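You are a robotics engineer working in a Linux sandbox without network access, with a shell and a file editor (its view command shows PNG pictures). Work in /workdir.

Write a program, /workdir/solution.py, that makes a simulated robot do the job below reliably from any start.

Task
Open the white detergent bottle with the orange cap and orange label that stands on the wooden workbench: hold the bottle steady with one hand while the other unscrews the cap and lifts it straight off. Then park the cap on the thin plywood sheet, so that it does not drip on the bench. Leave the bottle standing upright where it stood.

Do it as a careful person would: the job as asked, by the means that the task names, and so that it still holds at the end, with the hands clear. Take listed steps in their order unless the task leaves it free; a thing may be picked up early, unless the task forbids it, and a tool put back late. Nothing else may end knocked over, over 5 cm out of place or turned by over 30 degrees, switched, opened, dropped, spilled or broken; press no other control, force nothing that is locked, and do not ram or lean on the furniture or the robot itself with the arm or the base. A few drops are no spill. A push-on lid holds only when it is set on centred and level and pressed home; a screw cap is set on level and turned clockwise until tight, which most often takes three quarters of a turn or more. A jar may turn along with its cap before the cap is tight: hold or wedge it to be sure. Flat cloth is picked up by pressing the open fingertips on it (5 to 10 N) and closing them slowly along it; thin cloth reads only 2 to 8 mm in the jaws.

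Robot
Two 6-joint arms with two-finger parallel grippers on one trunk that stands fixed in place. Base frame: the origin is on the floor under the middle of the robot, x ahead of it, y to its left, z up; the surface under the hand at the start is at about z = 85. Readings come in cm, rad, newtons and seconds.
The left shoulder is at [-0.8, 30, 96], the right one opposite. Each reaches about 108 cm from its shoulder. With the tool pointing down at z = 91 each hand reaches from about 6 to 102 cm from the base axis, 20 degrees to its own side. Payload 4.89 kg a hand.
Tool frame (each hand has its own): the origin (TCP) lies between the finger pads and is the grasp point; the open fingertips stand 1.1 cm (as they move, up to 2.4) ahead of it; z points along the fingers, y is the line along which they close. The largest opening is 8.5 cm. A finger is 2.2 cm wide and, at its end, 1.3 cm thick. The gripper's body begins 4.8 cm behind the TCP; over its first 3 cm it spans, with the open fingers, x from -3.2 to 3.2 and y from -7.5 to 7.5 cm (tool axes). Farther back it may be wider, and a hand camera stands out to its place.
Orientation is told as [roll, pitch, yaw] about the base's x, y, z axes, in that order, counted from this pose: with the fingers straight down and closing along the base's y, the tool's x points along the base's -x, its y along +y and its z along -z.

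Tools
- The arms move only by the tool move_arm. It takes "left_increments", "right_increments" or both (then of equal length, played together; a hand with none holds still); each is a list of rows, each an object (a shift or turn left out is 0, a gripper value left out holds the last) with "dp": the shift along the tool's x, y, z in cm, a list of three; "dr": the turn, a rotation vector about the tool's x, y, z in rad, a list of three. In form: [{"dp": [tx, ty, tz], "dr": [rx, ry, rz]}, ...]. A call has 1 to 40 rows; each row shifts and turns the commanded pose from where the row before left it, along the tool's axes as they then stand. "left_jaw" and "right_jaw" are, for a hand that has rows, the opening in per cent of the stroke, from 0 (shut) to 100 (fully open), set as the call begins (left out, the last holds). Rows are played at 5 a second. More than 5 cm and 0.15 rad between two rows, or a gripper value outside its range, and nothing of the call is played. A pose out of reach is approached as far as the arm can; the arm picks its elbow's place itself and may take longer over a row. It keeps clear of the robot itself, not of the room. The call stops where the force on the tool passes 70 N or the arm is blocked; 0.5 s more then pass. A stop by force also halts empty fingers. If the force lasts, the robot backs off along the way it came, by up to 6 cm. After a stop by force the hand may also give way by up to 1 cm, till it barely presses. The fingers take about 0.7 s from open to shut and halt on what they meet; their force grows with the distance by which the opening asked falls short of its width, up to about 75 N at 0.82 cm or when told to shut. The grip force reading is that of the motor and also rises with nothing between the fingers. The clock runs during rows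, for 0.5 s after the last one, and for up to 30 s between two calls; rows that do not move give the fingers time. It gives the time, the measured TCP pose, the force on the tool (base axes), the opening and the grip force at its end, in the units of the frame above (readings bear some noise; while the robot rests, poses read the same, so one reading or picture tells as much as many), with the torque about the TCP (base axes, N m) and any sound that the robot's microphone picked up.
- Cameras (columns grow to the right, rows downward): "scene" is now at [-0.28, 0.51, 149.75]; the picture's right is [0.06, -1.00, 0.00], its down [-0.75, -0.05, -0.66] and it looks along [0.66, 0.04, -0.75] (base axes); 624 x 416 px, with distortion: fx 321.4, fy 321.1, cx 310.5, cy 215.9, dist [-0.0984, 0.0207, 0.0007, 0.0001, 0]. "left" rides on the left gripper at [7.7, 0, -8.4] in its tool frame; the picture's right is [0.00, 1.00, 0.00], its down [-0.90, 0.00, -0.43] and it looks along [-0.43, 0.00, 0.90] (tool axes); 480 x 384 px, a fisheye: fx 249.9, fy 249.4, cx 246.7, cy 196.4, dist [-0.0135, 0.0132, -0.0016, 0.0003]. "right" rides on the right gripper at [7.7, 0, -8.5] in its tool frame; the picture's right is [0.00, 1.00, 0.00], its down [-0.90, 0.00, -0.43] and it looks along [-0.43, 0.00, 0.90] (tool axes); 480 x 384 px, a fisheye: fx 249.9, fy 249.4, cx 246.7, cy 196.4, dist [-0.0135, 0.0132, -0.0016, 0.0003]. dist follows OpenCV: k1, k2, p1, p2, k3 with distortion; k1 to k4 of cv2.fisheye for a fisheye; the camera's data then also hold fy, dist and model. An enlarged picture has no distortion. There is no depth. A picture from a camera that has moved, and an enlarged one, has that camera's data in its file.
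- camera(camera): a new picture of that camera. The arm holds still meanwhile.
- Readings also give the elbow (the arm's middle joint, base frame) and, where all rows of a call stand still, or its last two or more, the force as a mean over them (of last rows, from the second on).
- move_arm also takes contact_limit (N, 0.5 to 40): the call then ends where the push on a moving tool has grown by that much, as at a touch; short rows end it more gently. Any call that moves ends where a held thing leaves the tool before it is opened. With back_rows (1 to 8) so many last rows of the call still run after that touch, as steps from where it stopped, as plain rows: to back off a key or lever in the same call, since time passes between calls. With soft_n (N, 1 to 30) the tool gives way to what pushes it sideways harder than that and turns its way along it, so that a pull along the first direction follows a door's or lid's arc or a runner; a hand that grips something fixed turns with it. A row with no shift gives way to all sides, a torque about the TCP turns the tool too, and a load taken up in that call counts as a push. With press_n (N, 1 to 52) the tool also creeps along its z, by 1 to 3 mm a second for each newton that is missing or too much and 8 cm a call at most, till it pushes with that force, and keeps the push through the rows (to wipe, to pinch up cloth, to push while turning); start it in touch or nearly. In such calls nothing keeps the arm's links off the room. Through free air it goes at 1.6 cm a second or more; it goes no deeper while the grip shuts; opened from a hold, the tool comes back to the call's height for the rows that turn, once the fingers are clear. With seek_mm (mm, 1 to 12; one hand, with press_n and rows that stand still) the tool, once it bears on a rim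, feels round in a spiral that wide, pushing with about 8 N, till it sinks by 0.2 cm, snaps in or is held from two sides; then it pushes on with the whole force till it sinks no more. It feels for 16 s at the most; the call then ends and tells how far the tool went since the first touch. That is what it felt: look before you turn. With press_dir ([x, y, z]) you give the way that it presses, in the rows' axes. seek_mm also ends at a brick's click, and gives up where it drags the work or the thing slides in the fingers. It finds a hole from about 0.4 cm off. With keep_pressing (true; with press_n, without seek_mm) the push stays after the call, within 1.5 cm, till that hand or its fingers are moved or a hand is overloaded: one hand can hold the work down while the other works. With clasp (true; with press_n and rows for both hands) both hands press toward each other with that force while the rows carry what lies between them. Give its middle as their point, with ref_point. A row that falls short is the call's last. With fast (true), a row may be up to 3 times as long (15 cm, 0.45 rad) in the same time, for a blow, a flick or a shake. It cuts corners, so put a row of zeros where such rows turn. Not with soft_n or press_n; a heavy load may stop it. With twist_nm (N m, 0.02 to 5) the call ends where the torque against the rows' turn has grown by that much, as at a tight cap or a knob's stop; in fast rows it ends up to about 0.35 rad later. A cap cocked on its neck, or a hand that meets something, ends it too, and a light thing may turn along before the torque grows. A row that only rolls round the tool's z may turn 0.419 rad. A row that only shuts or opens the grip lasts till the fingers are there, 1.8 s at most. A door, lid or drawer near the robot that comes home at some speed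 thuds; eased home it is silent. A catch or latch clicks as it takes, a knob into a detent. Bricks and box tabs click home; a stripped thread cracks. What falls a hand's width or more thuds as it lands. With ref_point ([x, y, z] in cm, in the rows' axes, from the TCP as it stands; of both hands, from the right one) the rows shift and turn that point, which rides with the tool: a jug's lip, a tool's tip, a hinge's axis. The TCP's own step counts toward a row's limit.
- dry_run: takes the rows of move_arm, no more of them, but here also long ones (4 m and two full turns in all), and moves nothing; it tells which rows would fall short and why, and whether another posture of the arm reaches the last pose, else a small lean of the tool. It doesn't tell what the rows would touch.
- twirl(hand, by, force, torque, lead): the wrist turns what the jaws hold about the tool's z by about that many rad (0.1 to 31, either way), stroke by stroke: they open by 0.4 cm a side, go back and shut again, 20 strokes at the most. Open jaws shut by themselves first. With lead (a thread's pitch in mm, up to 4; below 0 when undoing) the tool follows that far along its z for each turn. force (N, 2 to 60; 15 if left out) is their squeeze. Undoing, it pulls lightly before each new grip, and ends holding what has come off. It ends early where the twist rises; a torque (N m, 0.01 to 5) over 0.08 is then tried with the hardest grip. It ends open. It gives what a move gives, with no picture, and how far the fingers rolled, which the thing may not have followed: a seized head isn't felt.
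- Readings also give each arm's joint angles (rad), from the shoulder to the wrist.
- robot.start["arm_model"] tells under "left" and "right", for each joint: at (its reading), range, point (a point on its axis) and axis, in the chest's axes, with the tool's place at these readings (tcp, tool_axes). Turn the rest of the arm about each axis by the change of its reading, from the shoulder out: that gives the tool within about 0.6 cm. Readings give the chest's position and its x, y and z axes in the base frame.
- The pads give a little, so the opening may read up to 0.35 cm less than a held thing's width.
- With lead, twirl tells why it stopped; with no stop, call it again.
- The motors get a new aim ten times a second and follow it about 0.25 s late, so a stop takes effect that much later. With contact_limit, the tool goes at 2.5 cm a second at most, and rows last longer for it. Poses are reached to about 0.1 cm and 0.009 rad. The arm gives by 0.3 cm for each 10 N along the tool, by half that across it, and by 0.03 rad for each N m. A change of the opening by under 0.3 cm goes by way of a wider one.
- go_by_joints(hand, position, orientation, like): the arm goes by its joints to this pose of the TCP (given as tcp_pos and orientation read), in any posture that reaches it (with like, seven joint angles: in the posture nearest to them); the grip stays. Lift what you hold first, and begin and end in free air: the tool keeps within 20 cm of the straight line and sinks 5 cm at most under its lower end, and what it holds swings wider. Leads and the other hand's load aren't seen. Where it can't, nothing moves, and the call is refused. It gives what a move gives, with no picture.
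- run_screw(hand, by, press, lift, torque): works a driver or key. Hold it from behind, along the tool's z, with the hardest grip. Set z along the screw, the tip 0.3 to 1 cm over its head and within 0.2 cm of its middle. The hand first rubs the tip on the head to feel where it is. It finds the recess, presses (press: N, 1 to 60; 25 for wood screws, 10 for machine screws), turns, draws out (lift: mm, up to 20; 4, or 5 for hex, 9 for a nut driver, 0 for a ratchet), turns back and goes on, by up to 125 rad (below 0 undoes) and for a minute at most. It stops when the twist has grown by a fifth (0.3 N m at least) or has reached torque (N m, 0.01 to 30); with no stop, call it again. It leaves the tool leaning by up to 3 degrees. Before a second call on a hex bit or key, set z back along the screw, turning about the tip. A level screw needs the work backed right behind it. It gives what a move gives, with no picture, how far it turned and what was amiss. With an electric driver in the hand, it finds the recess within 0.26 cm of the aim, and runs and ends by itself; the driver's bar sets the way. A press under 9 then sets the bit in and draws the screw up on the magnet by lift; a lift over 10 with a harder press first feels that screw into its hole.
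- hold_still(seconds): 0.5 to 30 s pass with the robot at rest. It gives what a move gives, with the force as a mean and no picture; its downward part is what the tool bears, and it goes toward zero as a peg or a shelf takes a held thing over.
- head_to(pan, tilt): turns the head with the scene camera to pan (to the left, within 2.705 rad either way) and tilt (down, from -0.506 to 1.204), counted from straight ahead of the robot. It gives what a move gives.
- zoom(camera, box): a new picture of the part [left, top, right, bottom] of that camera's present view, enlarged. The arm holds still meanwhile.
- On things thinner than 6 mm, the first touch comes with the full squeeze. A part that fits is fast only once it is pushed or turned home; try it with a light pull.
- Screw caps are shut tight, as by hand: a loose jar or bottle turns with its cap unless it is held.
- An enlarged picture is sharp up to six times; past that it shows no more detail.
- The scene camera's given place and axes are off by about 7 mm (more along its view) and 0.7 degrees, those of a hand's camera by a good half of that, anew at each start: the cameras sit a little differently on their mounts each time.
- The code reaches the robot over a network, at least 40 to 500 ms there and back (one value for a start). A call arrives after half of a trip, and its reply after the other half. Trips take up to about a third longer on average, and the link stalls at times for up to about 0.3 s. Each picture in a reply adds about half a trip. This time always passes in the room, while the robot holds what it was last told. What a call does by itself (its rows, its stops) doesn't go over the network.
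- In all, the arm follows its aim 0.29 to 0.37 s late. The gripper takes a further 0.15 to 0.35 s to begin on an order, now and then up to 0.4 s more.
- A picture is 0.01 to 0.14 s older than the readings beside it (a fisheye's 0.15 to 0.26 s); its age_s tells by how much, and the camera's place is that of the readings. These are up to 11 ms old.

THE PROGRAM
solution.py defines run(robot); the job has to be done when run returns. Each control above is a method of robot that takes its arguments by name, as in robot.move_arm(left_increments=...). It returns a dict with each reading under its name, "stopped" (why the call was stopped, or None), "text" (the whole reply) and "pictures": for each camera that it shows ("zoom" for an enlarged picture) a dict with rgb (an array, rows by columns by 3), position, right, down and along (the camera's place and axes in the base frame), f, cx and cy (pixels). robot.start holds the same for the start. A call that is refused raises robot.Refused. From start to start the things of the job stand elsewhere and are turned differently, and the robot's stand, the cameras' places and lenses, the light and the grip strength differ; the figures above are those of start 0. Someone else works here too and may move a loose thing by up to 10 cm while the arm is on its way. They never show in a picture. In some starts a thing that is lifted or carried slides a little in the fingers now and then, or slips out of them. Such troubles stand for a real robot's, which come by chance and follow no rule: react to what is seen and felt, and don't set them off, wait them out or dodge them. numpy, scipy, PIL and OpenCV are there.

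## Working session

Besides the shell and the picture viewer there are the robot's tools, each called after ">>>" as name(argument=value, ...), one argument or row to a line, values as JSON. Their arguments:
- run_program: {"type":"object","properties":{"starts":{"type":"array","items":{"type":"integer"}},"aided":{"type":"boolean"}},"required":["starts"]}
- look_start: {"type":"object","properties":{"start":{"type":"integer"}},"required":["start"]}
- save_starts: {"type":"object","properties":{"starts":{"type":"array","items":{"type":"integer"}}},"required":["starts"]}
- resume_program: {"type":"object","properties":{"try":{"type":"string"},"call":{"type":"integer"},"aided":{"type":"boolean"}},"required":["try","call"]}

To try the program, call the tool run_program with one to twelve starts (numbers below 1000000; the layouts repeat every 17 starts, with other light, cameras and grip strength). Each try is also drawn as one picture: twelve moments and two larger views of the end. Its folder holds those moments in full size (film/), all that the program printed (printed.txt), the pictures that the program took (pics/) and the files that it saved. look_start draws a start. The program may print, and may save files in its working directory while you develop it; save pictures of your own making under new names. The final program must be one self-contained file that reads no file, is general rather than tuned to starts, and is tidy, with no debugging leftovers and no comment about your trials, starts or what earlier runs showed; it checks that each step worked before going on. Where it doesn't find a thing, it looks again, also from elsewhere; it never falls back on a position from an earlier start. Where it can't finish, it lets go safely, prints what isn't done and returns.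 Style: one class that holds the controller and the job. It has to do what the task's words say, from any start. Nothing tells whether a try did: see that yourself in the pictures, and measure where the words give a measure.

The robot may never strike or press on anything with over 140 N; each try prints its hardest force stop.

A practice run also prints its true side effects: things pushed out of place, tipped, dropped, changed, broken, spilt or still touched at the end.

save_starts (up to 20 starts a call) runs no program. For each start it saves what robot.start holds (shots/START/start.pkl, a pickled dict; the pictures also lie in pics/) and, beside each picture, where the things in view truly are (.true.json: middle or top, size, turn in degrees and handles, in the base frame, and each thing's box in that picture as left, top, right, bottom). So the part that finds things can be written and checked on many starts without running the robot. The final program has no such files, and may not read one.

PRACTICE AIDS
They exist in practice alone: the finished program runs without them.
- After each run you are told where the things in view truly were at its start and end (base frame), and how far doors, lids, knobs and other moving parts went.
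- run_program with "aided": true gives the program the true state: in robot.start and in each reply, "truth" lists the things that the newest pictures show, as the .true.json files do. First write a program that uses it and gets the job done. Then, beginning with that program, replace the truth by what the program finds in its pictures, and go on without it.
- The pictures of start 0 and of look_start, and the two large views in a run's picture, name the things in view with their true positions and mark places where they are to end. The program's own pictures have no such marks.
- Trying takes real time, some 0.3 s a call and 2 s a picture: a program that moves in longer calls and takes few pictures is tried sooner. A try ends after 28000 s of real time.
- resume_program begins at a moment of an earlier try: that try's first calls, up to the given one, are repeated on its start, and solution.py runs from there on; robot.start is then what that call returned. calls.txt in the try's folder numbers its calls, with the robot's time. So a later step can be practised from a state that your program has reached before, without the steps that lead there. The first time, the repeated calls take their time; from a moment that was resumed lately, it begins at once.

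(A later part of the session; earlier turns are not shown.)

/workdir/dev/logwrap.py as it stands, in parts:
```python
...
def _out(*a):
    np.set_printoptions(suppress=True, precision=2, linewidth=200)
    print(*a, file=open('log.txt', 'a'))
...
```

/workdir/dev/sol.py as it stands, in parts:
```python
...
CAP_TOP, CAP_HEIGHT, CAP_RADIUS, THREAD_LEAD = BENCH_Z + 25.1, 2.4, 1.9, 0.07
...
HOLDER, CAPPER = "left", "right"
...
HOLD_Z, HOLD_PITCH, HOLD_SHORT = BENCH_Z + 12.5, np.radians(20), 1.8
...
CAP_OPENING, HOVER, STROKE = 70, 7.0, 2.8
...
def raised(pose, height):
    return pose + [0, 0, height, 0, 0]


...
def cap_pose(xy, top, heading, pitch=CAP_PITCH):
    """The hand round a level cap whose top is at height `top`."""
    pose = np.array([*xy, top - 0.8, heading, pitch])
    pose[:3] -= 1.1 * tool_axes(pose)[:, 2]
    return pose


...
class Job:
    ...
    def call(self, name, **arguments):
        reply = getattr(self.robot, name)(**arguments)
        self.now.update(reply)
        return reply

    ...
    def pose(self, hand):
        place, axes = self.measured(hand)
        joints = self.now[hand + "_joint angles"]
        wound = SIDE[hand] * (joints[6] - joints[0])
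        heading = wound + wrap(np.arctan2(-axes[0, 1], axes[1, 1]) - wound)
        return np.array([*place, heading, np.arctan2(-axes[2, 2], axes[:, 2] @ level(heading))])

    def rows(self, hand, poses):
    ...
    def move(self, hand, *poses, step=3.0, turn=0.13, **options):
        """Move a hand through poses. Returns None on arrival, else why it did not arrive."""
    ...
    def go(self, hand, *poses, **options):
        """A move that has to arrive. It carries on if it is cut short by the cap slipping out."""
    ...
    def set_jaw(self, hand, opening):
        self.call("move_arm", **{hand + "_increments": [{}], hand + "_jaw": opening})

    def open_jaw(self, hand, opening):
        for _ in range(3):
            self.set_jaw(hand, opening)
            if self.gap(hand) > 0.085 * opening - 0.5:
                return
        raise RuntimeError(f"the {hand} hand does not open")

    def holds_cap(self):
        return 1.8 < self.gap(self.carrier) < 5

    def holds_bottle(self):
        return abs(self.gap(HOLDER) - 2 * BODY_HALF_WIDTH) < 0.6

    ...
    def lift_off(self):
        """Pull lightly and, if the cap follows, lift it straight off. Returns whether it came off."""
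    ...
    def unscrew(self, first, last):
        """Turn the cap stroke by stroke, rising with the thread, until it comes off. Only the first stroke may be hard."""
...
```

```bash
cd /workdir && sed -n 430,900p dev/sol.py; cat dev/logwrap.py; cat dev/drop.py
```

```text
    def robot_with(self, hand, pose):
        return np.vstack([arm_spheres(hand, self.base[hand], pose), MAST])

    def surroundings(self, hand):
        """What an arm has to keep clear of while the other one rests."""
        other = HOLDER if hand == CAPPER else CAPPER
        return np.vstack([self.robot_with(other, rest_pose(other)), bottle_spheres(self.xy, self.yaw)])

    def free_headings(self, obstacles, margin):
        """The longest run of headings in which the cap hand can grip the cap and lift it."""
        best, run = [], []
        for heading in self.azimuth(CAPPER, self.xy) + np.linspace(-2.2, 2.2, 45):
            grip = cap_pose(self.xy, CAP_TOP, heading)
            run = run + [heading] if self.fits(CAPPER, [grip, raised(grip, HOVER)], obstacles, margin) else []
            best = max(best, run, key=len)
        return best

    def way_in(self, heading, obstacles, margin):
        """The holding hand's way: down beside the bottle, round to its narrow side, then straight in."""
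        direct = self.azimuth(HOLDER, self.xy)
        arc, standoff = [], 14.0
        for h in np.linspace(direct, heading, int(abs(heading - direct) / 0.1) + 2):
            least = 2.5 + 5 * abs(np.sin(h - heading))
            while standoff >= least and not self.fits(
                    HOLDER, (hold_pose(self.xy, h, share * standoff) for share in (1, 0.5, 0)), obstacles, margin):
                standoff -= 0.5
            if standoff < least:
                return None
            arc.append(hold_pose(self.xy, h, standoff))
        for standoff in (20, 16, 24, 12, 28):
            high = hold_pose(self.xy, direct, standoff, CAP_TOP + 11)
            if self.fits(HOLDER, between([arc[0], high], 5, 1), obstacles, margin):
                return [high, *arc, hold_pose(self.xy, heading)]
        return None

    def plans(self, yaw, margins=(4.0, 2.5, 1.5)):
        """Ways to hold the bottle, roomiest first: (way in, where the cap hand waits, first and last heading of a stroke)."""
        direct = self.azimuth(HOLDER, self.xy)
        for margin in margins:
            for heading in direct + np.array(sorted(wrap(yaw + np.array([0, np.pi]) - direct), key=abs)):
                hold = hold_pose(self.xy, heading)
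                if not self.fits(HOLDER, [hold]):
                    continue
                free = self.free_headings(self.robot_with(HOLDER, hold), min(margin, 2.0))
                if len(free) < 9:
                    continue
                span = min(STROKE, free[-1] - free[0])
                first = np.clip(self.azimuth(CAPPER, self.xy) - span / 2, free[0], free[-1] - span)
                options = []
                for waiting in (first + span, *np.linspace(free[-1], free[0], 5)):
                    wait = cap_pose(self.xy, CAP_TOP + HOVER, waiting)
                    way = self.way_in(heading, self.robot_with(CAPPER, wait), margin)
                    if way:
                        options.append((way, wait, (first, first + span)))
                yield from sorted(options, key=lambda option: -min(10, distance(option[0][-2][:2], self.xy)))

    def grip_at(self, hand, xy, margins=(2.0, 0.3), pitches=(CAP_PITCH, REACHING_PITCH)):
        """A pose for taking or leaving the cap at xy with the whole arm clear of the bottle, or None."""
        obstacles = self.surroundings(hand)
        for margin, pitch, aside in product(margins, pitches, sorted(np.linspace(-2.8, 2.8, 25), key=abs)):
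            grip = cap_pose(xy, SHEET_Z + CAP_HEIGHT, self.azimuth(hand, xy) + aside, pitch)
            if self.fits(hand, [grip, raised(grip, HOVER)], obstacles, margin):
                return grip
        return None

    def fetching_hand(self, xy):
        """The hand that best gets at a cap lying at xy, or None."""
        for margin, hand in product((3.0, 1.5, 0.3), (CAPPER, HOLDER)):
            if self.grip_at(hand, xy, [margin]) is not None:
                return hand
        return None

    def parking_pose(self):
        """A free spot well inside the sheet that the hand reaches, if it can be without tilting the cap."""
        depth = inset(self.sheet, self.spots)
        order = np.argsort(0.1 * distance(self.spots, self.pose(self.carrier)[:2]) - np.minimum(depth, 12))
        for least, pitch in ((7, CAP_PITCH), (4, REACHING_PITCH), (4, CAP_PITCH)):
            for spot in self.spots[order[depth[order] > least]]:
                grip = self.grip_at(self.carrier, spot, [2.0], [pitch])
                if grip is not None:
                    return grip
        raise RuntimeError("no free spot on the sheet is in reach")

    def route(self, goal, low=False):
        """The carrying hand's straight way to `goal` (if `low`, at the goal's height).

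        It is raised where the bottle is in the way, and drawn in where the arm would be too short.
        """
        hand, obstacles = self.carrier, self.surroundings(self.carrier)
        path = np.array(between([self.pose(hand), goal], 1.5, 0.1))
        if low:
            path[:, 2] = goal[2]
        for pose in path:
            for _ in range(50):
                if self.fits(hand, [pose], obstacles, 1.5):
                    break
                too_far = arm_spheres(hand, self.base[hand], pose) is None
                pose[:3] += -0.5 * level(self.azimuth(hand, pose)) if too_far else UP
            else:
                raise RuntimeError("there is no clear way past the bottle")
        path[:, 2] = maximum_filter1d(path[:, 2], 3)
        return [*path, goal]

    # -- looking

    def look(self, camera, box=None):
        if box is None:
            picture = dict(self.call("camera", camera=camera)["pictures"][camera])
        else:
            picture = dict(self.call("zoom", camera=camera, box=box)["pictures"]["zoom"])
        for key in ("position", "right", "down", "along"):
            picture[key] = np.array(picture[key], float)
        if camera == CAPPER:
            picture["position"] += self.measured(CAPPER)[1] @ self.camera_shift
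        return picture

    def search(self, finder):
        """With both hands at rest, look from one place after another until finder(camera, picture) gives something."""
        for camera, pan in (("scene", 0.0), (HOLDER, None), (CAPPER, None), ("scene", -0.6), ("scene", 0.6)):
            if camera == "scene":
                self.call("head_to", pan=pan, tilt=0.68)
            else:
                self.go(camera, lookout_pose(camera))
            found = finder(camera, self.look(camera))
            if camera != "scene":
                self.go(camera, rest_pose(camera))
            if found is not None:
                return found
        return None

    def see_sheet(self, camera, picture):
        """Find the sheet, make sure of it in an enlarged picture, and note its free spots."""
        guess = find_sheet(picture, np.array([85.0, 0.0]), 45, 0.4)[0]
        pixels = project(picture, grid(guess, 32, 8, SHEET_Z)).reshape(-1, 2).clip(0, picture["rgb"].shape[1::-1])
        if np.ptp(pixels, axis=0).min() < 40:
            return None
        closer = self.look(camera, [int(v) for v in (*pixels.min(0), *pixels.max(0))])
        *sheet, lead = find_sheet(closer, guess, 15, 0.25)
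        if lead < 0.45:
            return None
        self.sheet, self.spots = sheet, free_spots(closer, sheet)
        return sheet

    def see_loose_cap(self, camera, picture):
        """Where the cap lies on the bench, with the sheet found anew by the same camera."""
        bottle = bottle_spheres(self.xy, self.yaw)[:, :3]
        for xy, bare in find_caps(picture, (75, 0), 65, 0.25, BENCH_Z):
            on_label = cdist(np.linspace(picture["position"], [*xy, BENCH_Z], 60), bottle).min() < 4.5
            ruled_out = any(distance(xy, lead) < 5 for lead in self.false_leads)
            if bare > 0.6 and 30 < xy[0] < 112 and not on_label and not ruled_out:
                return xy if self.see_sheet(camera, picture) else None
        return None

    def cap_below(self, near, floor):
        """Where the hovering hand sees the cap, or None."""
        caps = find_caps(self.look(self.carrier), near, 14, 0.1, floor)
        return next((xy for xy, _ in caps if distance(xy, near) < 9), None)

    def survey(self, xy):
        """Measure the bottle's place and turn from above. Returns whether that worked.

        The camera looks from two sides, which shows up the error of its mounting,
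        and then from the first again, which shows whether the bottle has stayed put.
        """
        for _ in range(6):
            azimuth = self.azimuth(CAPPER, xy)
            reachable = (s for s in (1.9, 2.2, 1.5) if self.fits(CAPPER, [view_pose(xy, azimuth + a) for a in (s, -s)]))
            spread = next(reachable, None)
            if spread is None:
                return False
            headings = azimuth + spread * np.array([1, -1, 1])
            pictures, middles, radii = [], [], []
            for heading in headings:
                self.go(CAPPER, view_pose(xy, heading))
                pictures.append(self.look(CAPPER))
                rim = find_cap_rim(pictures[-1], xy)
                if rim is None:
                    return False
                middles.append(rim[0])
                radii.append(rim[1])
                if distance(rim[0], xy) > (1.0 if len(middles) == 1 else 3.5):
                    break
            if len(middles) == 3 and distance(middles[0], middles[2]) < 0.2:
                break
            xy = middles[-1]
        else:
            return False
        yaw = find_body_yaw(pictures[1:], middles[1:])
        if yaw is None or not abs(np.mean(radii) - CAP_RADIUS) < 0.25:
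            return False
        seen, turns = np.array(middles[1:]) @ [1, 1j], np.exp(1j * headings[1:])
        error = (seen[1] - seen[0]) / (turns[1] - turns[0]) * turns[1]
        height = (pictures[-1]["position"][2] - CAP_TOP) * (CAP_RADIUS / np.mean(radii) - 1)
        self.camera_shift += self.measured(CAPPER)[1].T @ [-error.real, -error.imag, height]
        self.xy, self.yaw = middles[-1] - [error.real, error.imag], yaw
        return True

    # -- holding the bottle

    def take_hold(self):
        """Grip the bottle's body. Returns the first and last heading of the cap hand's stroke."""
        for _ in range(6):
            self.go(CAPPER, rest_pose(CAPPER))
            xy = self.search(lambda camera, picture: find_capped_bottle(picture))
            if xy is None:
                raise RuntimeError("the bottle was not found")
            if not self.survey(xy):
                continue
            self.open_jaw(CAPPER, CAP_OPENING)
            for way, self.wait, stroke in self.plans(self.yaw):
                self.go(CAPPER, self.wait)
                trial = self.robot.dry_run(**{HOLDER + "_increments": self.rows(HOLDER, way)})
                if not any("fall short" in key for key in trial):
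                    if self.close_in(way):
                        return stroke
                    self.back_out()
                    break
            else:
                self.turn_within_reach()
        raise RuntimeError("the bottle could not be held")

    def close_in(self, way):
        """Follow `way` in short legs while the other hand's camera checks that the bottle stays put, then grip."""
        floor = CAP_TOP - CAP_HEIGHT
        first = self.cap_below(self.xy, floor)
        if first is None or distance(first, self.xy) > 1.0:
            return False
        self.trail = [rest_pose(HOLDER)]
        path = between(way, 1.5, 0.1)
        for leg in [way[:1]] + [path[k:k + 5] for k in range(0, len(path), 5)]:
            if self.move(HOLDER, *leg, **({"contact_limit": 3} if leg[-1][2] < CAP_TOP + 5 else {})):
                return False
            self.trail += leg
            seen = self.cap_below(self.xy, floor)
            if seen is None or distance(seen, first) > 0.5:
                return False
        self.set_jaw(HOLDER, 0)
        seen = self.cap_below(self.xy, floor)
        if not self.holds_bottle() or seen is None or distance(seen, first) > 1.2:
            return False
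        self.xy = self.xy + seen - first
        return True

    def back_out(self):
        """Open the holding hand and take it back the way it came."""
        if self.trail:
            self.go(CAPPER, self.wait)
            self.open_jaw(HOLDER, 100)
            self.go(HOLDER, *self.trail[::-1])
            self.trail = []

    def turn_within_reach(self):
        """Turn the closed bottle where it stands, until the holding hand can get at its narrow side."""
        for angle in np.radians([15, -15, 25, -25, 40, -40, 55, -55, 70, -70, 90]):
            if next(self.plans(self.yaw + angle, margins=[2.5]), None):
                self.turn_bottle(angle, CAP_TOP)
                return
        raise RuntimeError("the bottle is out of the holding hand's reach")

    def turn_bottle(self, angle, top):
        headings = self.azimuth(CAPPER, self.xy) + np.linspace(-angle / 2, angle / 2, 12)
        arc = [cap_pose(self.xy, top, heading) for heading in headings]
        self.go(CAPPER, raised(arc[0], HOVER))
        if not self.move(CAPPER, arc[0], step=0.5, contact_limit=3):
            self.set_jaw(CAPPER, 0)
            if self.holds_cap():
                self.go(CAPPER, *arc, turn=0.05)
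                self.turned += angle
                self.yaw += angle
        self.let_go_and_rise()

    # -- the cap

    def let_go_and_rise(self):
        self.open_jaw(self.carrier, CAP_OPENING)
        pose = self.pose(self.carrier)
        self.go(self.carrier, raised(pose, np.clip(CAP_TOP + HOVER - pose[2], 0, HOVER)), step=1)

    def lift_off(self):
        """Pull lightly and, if the cap follows, lift it straight off. Returns whether it came off."""
        turned = self.pose(CAPPER)
        self.go(CAPPER, raised(turned, 0.7), step=0.2)
        self.call("hold_still", seconds=0.5)
        if self.now[CAPPER + "_force"][2] < -3:
            self.go(CAPPER, turned, step=0.5)
        elif self.holds_cap():
            for pull in (8, 12):
                caught = self.move(CAPPER, raised(turned, HOVER - 0.5), step=0.5, contact_limit=pull)
                if not caught or not self.holds_cap():
                    return True
        return False

    def unscrew(self, first, last):
        """Turn the cap stroke by stroke, rising with the thread, until it comes off. Only the first stroke may be hard."""
        top, limit = CAP_TOP, {}
        self.go(CAPPER, cap_pose(self.xy, top + HOVER, first))
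        self.go(CAPPER, cap_pose(self.xy, top, first), step=0.5, contact_limit=5)
        for _ in range(int(4 * np.pi / (last - first)) + 1):
            arc = [cap_pose(self.xy, top + THREAD_LEAD * a, first + a) for a in np.arange(0, last - first + 0.01, 0.1)]
            self.go(CAPPER, arc[0])
            self.set_jaw(CAPPER, 0)
            if not (self.holds_cap() and self.holds_bottle()):
                raise RuntimeError("a hand has lost its grip")
            if not self.move(CAPPER, *arc[1:6], turn=0.04, **limit):
                self.move(CAPPER, *arc[6:], **limit)
            if self.lift_off():
                self.cap_off = True
                return
            angle = self.pose(CAPPER)[3] - first
            top, limit = min(top + THREAD_LEAD * angle, CAP_TOP + 0.5), {"twist_nm": 0.8}
            self.open_jaw(CAPPER, CAP_OPENING)
            self.go(CAPPER, *arc[max(0, round(angle / 0.1))::-1])
        raise RuntimeError("the cap does not come off")

    def open_bottle(self):
        self.carrier, self.cap_off = CAPPER, False
        self.open_jaw(HOLDER, 100)
        self.unscrew(*self.take_hold())
        if not self.holds_cap():
            self.let_go_and_rise()
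        self.back_out()

    def set_cap_down(self):
        """Carry the cap low over the bench and lower it until it touches the sheet. Returns whether it got there."""
        grip = self.parking_pose()
        reason = self.move(self.carrier, *self.route(raised(grip, 2.5), low=True), step=1.6)
        if not reason:
            self.move(self.carrier, raised(grip, -1.2), step=0.25, contact_limit=3)
        if not self.holds_cap():
            print("The cap slipped out of the fingers.")
            return False
        if reason or self.pose(self.carrier)[2] > grip[2] + 2:
            raise RuntimeError("the cap could not be brought down to the sheet")
        return True

    def fetch_cap(self, xy):
        """Hover over the fallen cap with the hand that gets at it, centre on it and take it."""
        for _ in range(5):
            hand = self.fetching_hand(xy)
            if hand is None:
                raise RuntimeError("the cap has fallen out of reach")
            if hand != self.carrier:
                self.withdraw()
                self.carrier = hand
            grip = self.grip_at(hand, xy)
            self.go(hand, *self.route(raised(grip, HOVER)), step=1.6)
            seen = self.cap_below(xy, SHEET_Z)
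            if seen is None:
                self.false_leads.append(xy)
                return
            if distance(seen, xy) < 0.8:
                grip[:2] += seen - xy
                self.open_jaw(hand, 90)
                self.move(hand, grip, step=0.5, contact_limit=3)
                self.set_jaw(hand, 0)
                self.move(hand, raised(self.pose(hand), 2.5), step=0.5)
                return
            xy = seen

    def withdraw(self):
        """Open the carrying hand and take it to rest."""
        self.let_go_and_rise()
        rest = rest_pose(self.carrier)
        self.go(self.carrier, *([rest] if self.xy is None else self.route(rest)))

    def park_cap(self):
        """Set the cap on the sheet and look; if it has fallen or lies elsewhere, fetch it and set it down again."""
        for tries_left in range(10, -1, -1):
            placed = self.holds_cap() and self.set_cap_down()
            self.withdraw()
            xy = self.search(self.see_loose_cap)
            if xy is None:
                if self.search(lambda camera, picture: find_capped_bottle(picture)) is None:
                    raise RuntimeError("the cap is nowhere to be seen")
                self.open_bottle()
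                continue
            self.cap_parked = inset(self.sheet, xy) > CAP_RADIUS + 1
            if self.cap_parked and (placed or not tries_left or self.fetching_hand(xy) is None):
                return
            self.fetch_cap(xy)
        raise RuntimeError("the cap does not stay on the sheet")

    # -- the whole

    def finish(self):
        """Undo any large turn of the bottle and check that it stands where it stood."""
        if abs(self.turned) > np.radians(26):
            self.carrier = CAPPER
            self.turn_bottle(-self.turned, CAP_TOP - 0.3)
            self.go(CAPPER, rest_pose(CAPPER))
        if not self.search(lambda camera, picture: bottle_stands(picture, self.xy) or None):
            raise RuntimeError("the bottle is not seen standing in its place")

    def let_go_safely(self):
        """Set down a loose cap that is still in the hand, open both hands and take them clear."""
        if self.cap_off and self.holds_cap():
            pose = self.pose(self.carrier)
            self.move(self.carrier, raised(pose, BENCH_Z + 1.5 - pose[2]), step=0.5, contact_limit=3)
        for step in (self.let_go_and_rise, self.back_out, self.withdraw):
            try:
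                step()
            except (RuntimeError, self.robot.Refused) as trouble:
                print(f"While letting go: {trouble}.")

    def run(self):
        try:
            for hand in SIDE:
                pose = self.pose(hand)
                self.go(hand, raised(pose, rest_pose(hand)[2] - pose[2]), rest_pose(hand))
            if self.search(self.see_sheet) is None:
                raise RuntimeError("the plywood sheet was not found")
            self.open_bottle()
            self.park_cap()
            self.finish()
            print("Done: the cap lies on the sheet and the open bottle stands in its place.")
        except (RuntimeError, self.robot.Refused) as trouble:
            self.let_go_safely()
            steps = (("opening the bottle", self.cap_off), ("parking the cap on the sheet", self.cap_parked),
                     ("the last check of the bottle", False))
            print(f"Stopped because {trouble}. Not done: {', '.join(name for name, done in steps if not done)}.")


def run(robot):
    Job(robot).run()


import pickle
_shots = []
def _out(*a):
    np.set_printoptions(suppress=True, precision=2, linewidth=200)
    print(*a, file=open('log.txt', 'a'))
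def _wrap(name, show):
    inner = getattr(Job, name)
    def f(self, *a, **k):
        r = inner(self, *a, **k)
        show(self, r, *a, **k)
        return r
    setattr(Job, name, f)
def _state(self, h):
    r = self.now
    return (h, 't', r['time_s'], self.pose(h), 'F', r[h + '_force'], 'Mz', r[h + '_moment'][2], 'gap', r[h + '_finger_gap'], r[h + '_finger_force'])
def _look(self, r, camera, box=None):
    import sys
    T = {t['name']: t for t in self.now.get('truth', [])}
    _shots.append(dict(r, tag=sys._getframe(2).f_code.co_name, cam=camera, box=box, truth=T, pose=self.pose('right')))
    if T: _out('   truth', *[(n[:3], T[n]['centre'], T[n]['yaw'], T[n]['tilt']) for n in ('detergent bottle', 'lid') if n in T])
_wrap('move', lambda self, r, h, *p, **k: _out(*_state(self, h), 'err %.2f' % distance(p[-1][:3], self.pose(h)[:3]), r, 'heard' in self.now['text'] and self.now['text'].split('heard')[1][:30] or ''))
_wrap('set_jaw', lambda self, r, h, o: _out(*_state(self, h), 'jaw', o))
_wrap('look', _look)
_wrap('survey', lambda self, r, xy: _out('SURVEY', r, xy, self.xy, self.yaw and np.degrees(self.yaw), self.camera_shift))
_wrap('cap_below', lambda self, r, *a: _out('CAP BELOW', r))
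_wrap('see_sheet', lambda self, r, c, p: _out('SHEET', c, r))
_wrap('see_loose_cap', lambda self, r, c, p: _out('LOOSE', c, r, r is not None and inset(self.sheet, r)))
_wrap('parking_pose', lambda self, r: _out('PARK', r, inset(self.sheet, r[:2])))
_wrap('close_in', lambda self, r, way: _out('CLOSE IN', r, self.xy))
_fs = find_sheet
def find_sheet(*a):
    r = _fs(*a); _out('find_sheet', r); return r
def run(robot):
    try:
        Job(robot).run()
    finally:
        pickle.dump(_shots, open('shots.pkl', 'wb'))


# practice only: let the cap go somewhere along the first carry
_scd = Job.set_cap_down
def _drop(self):
    if getattr(self, 'dropped', False):
        return _scd(self)
    self.dropped = True
    rng = np.random.default_rng(int(self.now['time_s'] * 10) + int(abs(self.xy[0]) * 100))
    path = self.route(raised(self.parking_pose(), 2.5), low=True)
    d = distance(np.array(path)[:, :2], self.xy)
    k = int(np.argmax(d > rng.uniform(DROP_FROM, DROP_TO)))
    self.move(self.carrier, *path[:k + 1], step=1.6)
    _out('DROP at', self.pose(self.carrier), d[k])
    self.set_jaw(self.carrier, 70)
    self.call('hold_still', seconds=1)
    return False
Job.set_cap_down = _drop
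_wrap('fetching_hand', lambda self, r, xy: _out('FETCH', r, xy))
DROP_FROM, DROP_TO = 6, 20
```

```bash
cd /workdir && cp dev/sol.py solution.py && ls runs | tail -30 && ls runs/017_start14* && grep -v "truth" runs/017_start14/log.txt | sed -n 30,100p | cut -c1-220
```

```text
014_start11
014_start13
014_start15
014_start17
014_start18
014_start19
014_start2
014_start20
014_start4
014_start5
014_start7
015_start0
015_start1
015_start12
015_start2
015_start4
015_start5
015_start8
015_start9
016_start0
017_start0
017_start11
017_start13
017_start14
017_start16
017_start3
017_start4
017_start6
017_start7
017_start8
calls.txt
film
film.png
log.txt
pics
printed.txt
shots.pkl
solution.py
left t 76.9 [ 50.17 -45.42  97.5   -0.33   0.35] F [-0.7, 0.2, 0.7] Mz 0.06 gap 8.51 0.0 err 0.21 None 
CAP BELOW [ 51.99 -46.33]
left t 79.4 [ 50.17 -45.46  97.53  -0.33   0.35] F [-0.1, -1.0, -0.7] Mz -0.01 gap 6.15 72.3 jaw 0
CAP BELOW [ 52.06 -46.26]
CLOSE IN True [ 52.1  -46.09]
right t 81.4 [ 52.45 -45.79 117.38  -2.29   1.23] F [0.2, 0.9, 0.1] Mz 0.03 gap 5.95 0.0 err 0.12 None 
right t 85.2 [ 52.29 -45.97 110.47  -2.29   1.23] F [-0.3, -0.2, 0.2] Mz 0.0 gap 5.95 0.0 err 0.22 None 
right t 86.1 [ 52.29 -45.76 110.25  -2.29   1.22] F [-1.1, -0.4, -0.3] Mz 0.02 gap 5.95 0.0 err 0.11 None 
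right t 88.5 [ 52.31 -45.73 110.27  -2.29   1.22] F [-1.5, 0.2, 0.0] Mz 0.02 gap 3.94 70.7 jaw 0
right t 92.2 [ 52.19 -45.69 110.32  -1.8    1.22] F [-2.0, 3.7, -0.8] Mz -0.11 gap 3.94 70.9 err 0.06 None 
right t 96.3 [ 51.62 -46.01 110.41  -0.09   1.22] F [-1.9, 0.9, -1.4] Mz -0.08 gap 3.94 70.9 err 0.14 None 
right t 98.5 [ 51.72 -46.04 111.04  -0.09   1.21] F [0.2, 1.0, 0.6] Mz 0.0 gap 3.94 72.2 err 0.13 None 
right t 100.9 [ 51.68 -46.1  111.25  -0.09   1.21] F [0.0, 1.3, -3.0] Mz 0.01 gap 3.94 72.7 err 5.66 stopped in row 3 (right hand): the force on the tool changed by as much as was asked; the commanded pose now lies on th
right t 102.4 [ 51.72 -46.06 111.89  -0.09   1.22] F [-1.5, -0.5, -2.8] Mz 0.06 gap 3.94 72.4 err 5.02 stopped in row 4 (right hand): the force on the tool changed by as much as was asked; the commanded pose now lies on 
right t 103.7 [ 51.74 -46.14 111.87  -0.09   1.22] F [-0.3, -0.5, -0.2] Mz -0.01 gap 5.99 0.1 jaw 70
right t 109.1 [ 52.39 -45.74 110.28  -2.29   1.22] F [0.1, 0.1, -1.0] Mz 0.01 gap 5.99 0.1 err 0.10 None 
right t 110.0 [ 52.38 -45.74 110.56  -2.29   1.22] F [-0.3, 0.1, -0.4] Mz -0.01 gap 5.99 0.1 err 0.11 None 
right t 111.7 [ 52.39 -45.73 110.58  -2.29   1.22] F [0.4, 1.1, 1.0] Mz -0.01 gap 3.9 72.7 jaw 0
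right t 115.5 [ 52.1  -45.7  110.57  -1.79   1.23] F [-0.9, 3.2, 3.5] Mz -0.04 gap 3.9 73.0 err 0.10 None 
right t 119.8 [ 51.55 -46.03 110.63  -0.09   1.23] F [-1.8, 3.3, 4.6] Mz -0.04 gap 3.9 72.8 err 0.17 None 
right t 121.3 [ 51.55 -46.02 111.08  -0.09   1.23] F [-2.4, 3.7, -3.1] Mz 0.02 gap 3.9 72.8 err 0.25 None 
right t 123.9 [ 51.62 -45.99 111.53  -0.09   1.23] F [-0.2, 2.7, -0.6] Mz -0.03 gap 3.9 73.0 err 5.60 stopped in row 4 (right hand): the force on the tool changed by as much as was asked; the commanded pose now lies on t
right t 125.4 [ 51.53 -45.99 112.08  -0.09   1.23] F [0.0, 2.5, -1.0] Mz -0.04 gap 3.9 72.5 err 5.05 stopped in row 5 (right hand): the force on the tool changed by as much as was asked; the commanded pose now lies on th
right t 126.8 [ 51.53 -46.2  112.18  -0.09   1.22] F [-1.0, 0.1, 0.9] Mz 0.05 gap 5.96 0.1 jaw 70
right t 132.1 [ 52.59 -45.59 110.52  -2.29   1.22] F [0.0, -0.4, -0.2] Mz -0.03 gap 5.96 0.1 err 0.33 None 
right t 133.0 [ 52.35 -45.84 110.67  -2.3    1.22] F [-0.2, -0.5, -0.5] Mz 0.02 gap 5.96 0.1 err 0.04 None 
right t 134.8 [ 52.33 -45.82 110.67  -2.3    1.22] F [-0.6, 0.7, 1.1] Mz 0.02 gap 3.87 72.1 jaw 0
right t 136.1 [ 52.4  -45.76 110.6   -2.25   1.23] F [-0.7, 0.7, -1.1] Mz 0.26 gap 3.87 72.9 err 0.24 stopped in row 3 (right hand): the torque grew by the amount asked; the commanded pose is now the measured one 
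right t 137.7 [ 52.28 -45.71 111.07  -2.25   1.23] F [-0.4, -0.2, -10.1] Mz 0.24 gap 3.87 72.9 err 0.26 None 
right t 139.7 [ 52.43 -45.72 110.8   -2.25   1.23] F [-0.7, 1.6, -3.1] Mz 0.08 gap 3.87 73.0 err 0.21 None 
right t 141.0 [ 52.54 -45.74 110.89  -2.25   1.23] F [-0.2, 0.0, 0.5] Mz 0.0 gap 5.98 0.0 jaw 70
right t 141.9 [ 52.26 -45.86 110.59  -2.29   1.22] F [-1.2, 0.4, -0.2] Mz -0.03 gap 5.91 0.2 err 0.11 None 
right t 142.9 [ 52.36 -45.78 110.7   -2.29   1.22] F [0.7, -0.1, -0.6] Mz -0.01 gap 5.91 0.1 err 0.07 None 
right t 145.0 [ 52.35 -45.75 110.71  -2.29   1.22] F [-0.2, 1.0, 0.3] Mz -0.02 gap 3.89 70.3 jaw 0
right t 146.4 [ 52.38 -45.74 110.66  -2.24   1.23] F [-0.6, -0.8, -1.1] Mz 0.22 gap 3.89 70.0 err 0.20 stopped in row 4 (right hand): the torque grew by the amount asked; the commanded pose is now the measured one 
right t 147.9 [ 52.34 -45.78 111.11  -2.24   1.23] F [-0.1, 1.8, -10.1] Mz 0.2 gap 3.89 70.0 err 0.26 None 
right t 150.0 [ 52.34 -45.68 110.86  -2.24   1.23] F [0.6, -1.4, -7.1] Mz 0.04 gap 3.89 69.8 err 0.21 None 
right t 151.9 [ 52.36 -45.71 110.82  -2.24   1.23] F [-0.6, -0.9, 0.2] Mz 0.01 gap 5.95 0.0 jaw 70
right t 152.9 [ 52.37 -45.82 110.74  -2.3    1.22] F [1.0, 0.4, -0.3] Mz 0.03 gap 5.95 0.0 err 0.10 None 
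right t 153.8 [ 52.37 -45.84 110.73  -2.29   1.22] F [0.6, 0.0, -0.2] Mz -0.02 gap 5.95 0.1 err 0.09 None 
right t 156.2 [ 52.37 -45.79 110.72  -2.29   1.22] F [-0.3, -1.0, 1.2] Mz -0.02 gap 3.93 73.1 jaw 0
right t 160.7 [ 52.25 -45.73 110.7   -1.79   1.23] F [0.1, -0.1, 4.4] Mz 0.01 gap 3.93 72.6 err 0.07 None 
right t 164.9 [ 51.62 -45.97 110.77  -0.09   1.22] F [3.8, 1.5, 2.6] Mz -0.02 gap 3.93 72.6 err 0.14 None 
right t 166.4 [ 51.67 -46.02 111.26  -0.09   1.22] F [1.0, 1.7, -0.5] Mz -0.01 gap 3.93 72.0 err 0.22 None 
right t 170.9 [ 51.68 -46.08 117.41  -0.09   1.22] F [-0.7, -0.3, 0.0] Mz -0.02 gap 3.93 72.4 err 0.19 None 
right t 174.2 [ 52.05 -45.76 117.29  -1.74   1.22] F [0.5, 0.1, 0.0] Mz -0.01 gap 3.93 72.9 err 0.06 None 
left t 176.2 [ 50.41 -45.56  99.32  -0.29   0.34] F [-0.1, 0.2, 0.6] Mz -0.01 gap 8.46 0.0 jaw 100
left t 189.6 [ 32.62  42.09 127.07  -0.     1.57] F [0.8, 0.1, 0.1] Mz 0.01 gap 8.46 0.0 err 0.40 None 
PARK [88.8   5.06 87.93  0.52  1.22] 12.120758832450356
right t 196.5 [ 63.27 -30.32  94.6   -1.05   1.21] F [0.4, -0.3, -0.4] Mz 0.03 gap 3.87 73.0 err 0.19 None 
DROP at [ 63.27 -30.32  94.6   -1.05   1.21] 19.313735705260402
right t 197.9 [ 63.28 -30.32  94.59  -1.05   1.21] F [0.5, 0.2, 0.2] Mz 0.0 gap 5.92 0.0 jaw 70
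right t 200.4 [ 63.28 -30.32  94.59  -1.05   1.21] F [0.1, 0.2, -0.9] Mz -0.02 gap 5.92 0.0 jaw 70
right t 202.7 [ 63.38 -30.31 101.57  -1.05   1.22] F [-0.5, -0.7, -1.0] Mz 0.02 gap 5.92 0.1 err 0.10 None 
right t 209.3 [ 32.85 -41.78 126.74   0.     1.57] F [0.0, -0.3, -0.5] Mz 0.0 gap 5.92 0.1 err 0.37 None 
find_sheet (array([92.44, 11.07], dtype=float32), np.float64(0.2792526803190927), np.float32(0.82267976))
find_sheet (array([91.89, 11.18], dtype=float32), np.float64(0.2792526803190927), np.float32(1.0274682))
SHEET scene [array([91.89, 11.18], dtype=float32), np.float64(0.2792526803190927)]
LOOSE scene [ 63.23 -29.65] -21.65286672418587
FETCH right [ 63.23 -29.65]
right t 225.9 [ 63.25 -29.69  95.04  -1.89   1.22] F [0.5, -0.2, -0.3] Mz -0.02 gap 5.92 0.0 err 0.42 None 
CAP BELOW [ 63.45 -30.23]
right t 227.6 [ 63.24 -29.69  95.04  -1.89   1.22] F [-0.2, 0.0, 0.0] Mz -0.02 gap 7.64 0.1 jaw 90
right t 231.3 [ 63.81 -29.74  87.81  -1.89   1.22] F [0.2, -0.5, -0.5] Mz 0.02 gap 7.64 0.0 err 0.30 None 
right t 233.7 [ 63.8  -29.73  87.8   -1.89   1.22] F [-1.4, -0.4, 0.7] Mz 0.02 gap 3.9 70.4 jaw 0
right t 235.6 [ 63.67 -29.85  90.31  -1.89   1.22] F [0.7, 0.1, 0.2] Mz 0.01 gap 3.9 70.1 err 0.18 None 
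PARK [88.56  4.99 87.93  0.52  1.22] 12.12054912546622
right t 242.4 [88.57  4.97 90.61  0.52  1.22] F [-0.2, 0.6, -0.4] Mz 0.04 gap 3.9 70.3 err 0.18 None 
right t 245.7 [88.46  5.01 87.99  0.52  1.22] F [0.0, 0.1, 1.1] Mz -0.02 gap 3.9 70.3 err 1.26 stopped in row 13 (right hand): the force on the tool changed by as much as was asked; the commanded pose now lies on the row
right t 247.0 [88.46  5.01 87.99  0.52  1.22] F [0.3, 0.3, -0.2] Mz 0.02 gap 5.99 0.0 jaw 70
right t 249.3 [88.53  5.1  94.95  0.52  1.22] F [0.1, -0.2, -0.3] Mz 0.0 gap 5.99 0.0 err 0.12 None 
```

```bash
cd /workdir && cp dev/sol.py dev/sol_v3.py && python - <<'EOF'
s = open('dev/sol.py').read()
old = s[s.index("    def lift_off(self):"):s.index("    def unscrew(self, first, last):")]
new = '''    def lift_off(self):
        """Lift the cap straight off, at first in short steps that end if it pulls back. Returns whether it came off."""
        turned = self.pose(CAPPER)
        for _ in range(3):
            before = self.pose(CAPPER)
            self.go(CAPPER, raised(before, 0.7), step=0.2)
            self.call("hold_still", seconds=0.5)
            if not self.holds_cap():
                return False
            if self.now[CAPPER + "_force"][2] < -3.5:
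                self.go(CAPPER, before, step=0.5)
                return False
        self.go(CAPPER, raised(turned, HOVER - 0.5), step=0.5)
        return True

'''
s = s.replace(old, new)
s = s.replace("""        self.go(self.carrier, raised(pose, np.clip(CAP_TOP + HOVER - pose[2], 0, HOVER)), step=1)
""", """        self.move(self.carrier, raised(pose, np.clip(CAP_TOP + HOVER - pose[2], 0, HOVER)), step=1)
""")
s = s.replace('''        """Open the holding hand and take it back the way it came."""
        if self.trail:
            self.go(CAPPER, self.wait)
''', '''        """With the bottle down on the bench, open the holding hand and take it back the way it came."""
        if self.trail:
            self.go(CAPPER, self.wait)
            if self.holds_bottle() and self.pose(HOLDER)[2] > HOLD_Z + 0.3:
                self.move(HOLDER, self.trail[-1], step=0.2, contact_limit=5)
''')
open('dev/sol.py', 'w').write(s)
EOF
cat > dev/torque.py <<'EOF'


# practice only: read the twist while the cap breaks loose
def _unscrew(self, first, last):
    self.go(CAPPER, cap_pose(self.xy, CAP_TOP + HOVER, first))
    self.go(CAPPER, cap_pose(self.xy, CAP_TOP, first), step=0.5, contact_limit=5)
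    self.go(CAPPER, cap_pose(self.xy, CAP_TOP, first))
    self.set_jaw(CAPPER, 0)
    path = [cap_pose(self.xy, CAP_TOP, first + a) for a in np.arange(0.015, 0.6, 0.015)]
    for row in self.rows(CAPPER, path):
        self.call('move_arm', right_increments=[row])
        _out('TW', self.pose(CAPPER)[3] - first, self.now['right_moment'], self.now['left_moment'], self.pose(HOLDER))
    self.open_jaw(CAPPER, CAP_OPENING)
    self.go(CAPPER, cap_pose(self.xy, CAP_TOP, first))
    return _un(self, first, last)
_un = Job.unscrew
Job.unscrew = _unscrew
EOF
cat dev/sol.py dev/logwrap.py dev/torque.py > solution.py && python -c "import solution"
```

```text
(no output)
```

>>> run_program(
  starts=[14,0,3],
  aided=true,
)

```text
start 14: the program ran to its end; ended at 241 s after 122 calls; force stops 0; side effects: none; picture: runs/018_start14/film.png
truly, at the start (base frame, cm): detergent bottle middle [51.9, -46.1, 97.4], turned 161.0 degrees; lid middle [51.9, -46.1, 108.9], turned 161.0 degrees; plywood sheet middle [91.3, 10.6, 85.1], turned -74.0 degrees
truly, at the end (base frame, cm): detergent bottle middle [51.8, -46.2, 97.4], turned 161.0 degrees; lid middle [89.1, 5.6, 86.5], turned 106.0 degrees; plywood sheet middle [91.3, 10.6, 85.1], turned -74.0 degrees
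truly, parts that move: claw finger slides from 0 (shut) to 17 (open) mm: 0 at the start, 0 to 0 on the way, 0 at the end; arm power switch slides from 0 (shut) to 14 (open) mm: 0 at the start, 0 to 0 on the way, 0 at the end; wrist link turns from -90 (shut) to 90 (open) degrees: 0 at the start, 0 to 0 on the way, 0 at the end; turn dial turns from -70 (shut) to 70 (open) degrees: 0 at the start, 0 to 0 on the way, 0 at the end; forearm link turns from -75 (shut) to 105 (open) degrees: -0 at the start, -0 to -0 on the way, -0 at the end; wire cutters handle turns from 0 (shut) to 22 (open) degrees: -0 at the start, -0 to -0 on the way, -0 at the end
Done: the cap lies on the sheet and the open bottle stands in its place.

start 0: the program ran to its end; ended at 227 s after 120 calls; force stops 0; side effects: none; picture: runs/018_start0/film.png
truly, at the start (base frame, cm): detergent bottle middle [59.9, -26.6, 97.4], turned -65.0 degrees; lid middle [59.9, -26.6, 108.9], turned -65.0 degrees; plywood sheet middle [91.3, 20.7, 85.1], turned -74.0 degrees
truly, at the end (base frame, cm): detergent bottle middle [59.9, -26.6, 97.4], turned -65.0 degrees; lid middle [84.2, 16.1, 86.5], turned -140.0 degrees; plywood sheet middle [91.3, 20.7, 85.1], turned -74.0 degrees
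truly, parts that move: claw finger slides from 0 (shut) to 17 (open) mm: 0 at the start, 0 to 0 on the way, 0 at the end; wrist link turns from -90 (shut) to 90 (open) degrees: 0 at the start, 0 to 0 on the way, 0 at the end; forearm link turns from -75 (shut) to 105 (open) degrees: -0 at the start, -0 to -0 on the way, -0 at the end; upper arm link turns from -90 (shut) to 90 (open) degrees: -0 at the start, -0 to -0 on the way, -0 at the end; arm power switch slides from 0 (shut) to 14 (open) mm: 0 at the start, 0 to 0 on the way, 0 at the end; curl key slides from 0 (shut) to 2 (open) mm: -0 at the start, -0 to -0 on the way, -0 at the end; home key slides from 0 (shut) to 2 (open) mm: -0 at the start, -0 to -0 on the way, -0 at the end; turn dial turns from -70 (shut) to 70 (open) degrees: 0 at the start, 0 to 0 on the way, 0 at the end
Done: the cap lies on the sheet and the open bottle stands in its place.

start 3: the program ran to its end; ended at 254 s after 122 calls; force stops 0; side effects: none; picture: runs/018_start3/film.png
truly, at the start (base frame, cm): detergent bottle middle [64.3, -30.2, 97.4], turned 157.0 degrees; lid middle [64.3, -30.2, 108.9], turned 157.0 degrees; plywood sheet middle [86.3, 20.7, 85.1], turned -74.0 degrees
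truly, at the end (base frame, cm): detergent bottle middle [64.4, -30.2, 97.4], turned 157.0 degrees; lid middle [83.8, 13.5, 86.5], turned 93.0 degrees; plywood sheet middle [86.3, 20.7, 85.1], turned -74.0 degrees
truly, parts that move: claw finger slides from 0 (shut) to 17 (open) mm: 0 at the start, 0 to 0 on the way, 0 at the end; wrist link turns from -90 (shut) to 90 (open) degrees: 0 at the start, 0 to 0 on the way, 0 at the end; forearm link turns from -75 (shut) to 105 (open) degrees: -0 at the start, -0 to -0 on the way, -0 at the end; upper arm link turns from -90 (shut) to 90 (open) degrees: -0 at the start, -0 to -0 on the way, -0 at the end; arm power switch slides from 0 (shut) to 14 (open) mm: 0 at the start, 0 to 0 on the way, 0 at the end; curl key slides from 0 (shut) to 2 (open) mm: -0 at the start, -0 to -0 on the way, -0 at the end; home key slides from 0 (shut) to 2 (open) mm: -0 at the start, -0 to -0 on the way, -0 at the end; grip key slides from 0 (shut) to 2 (open) mm: -0 at the start, -0 to -0 on the way, -0 at the end
Done: the cap lies on the sheet and the open bottle stands in its place.
```

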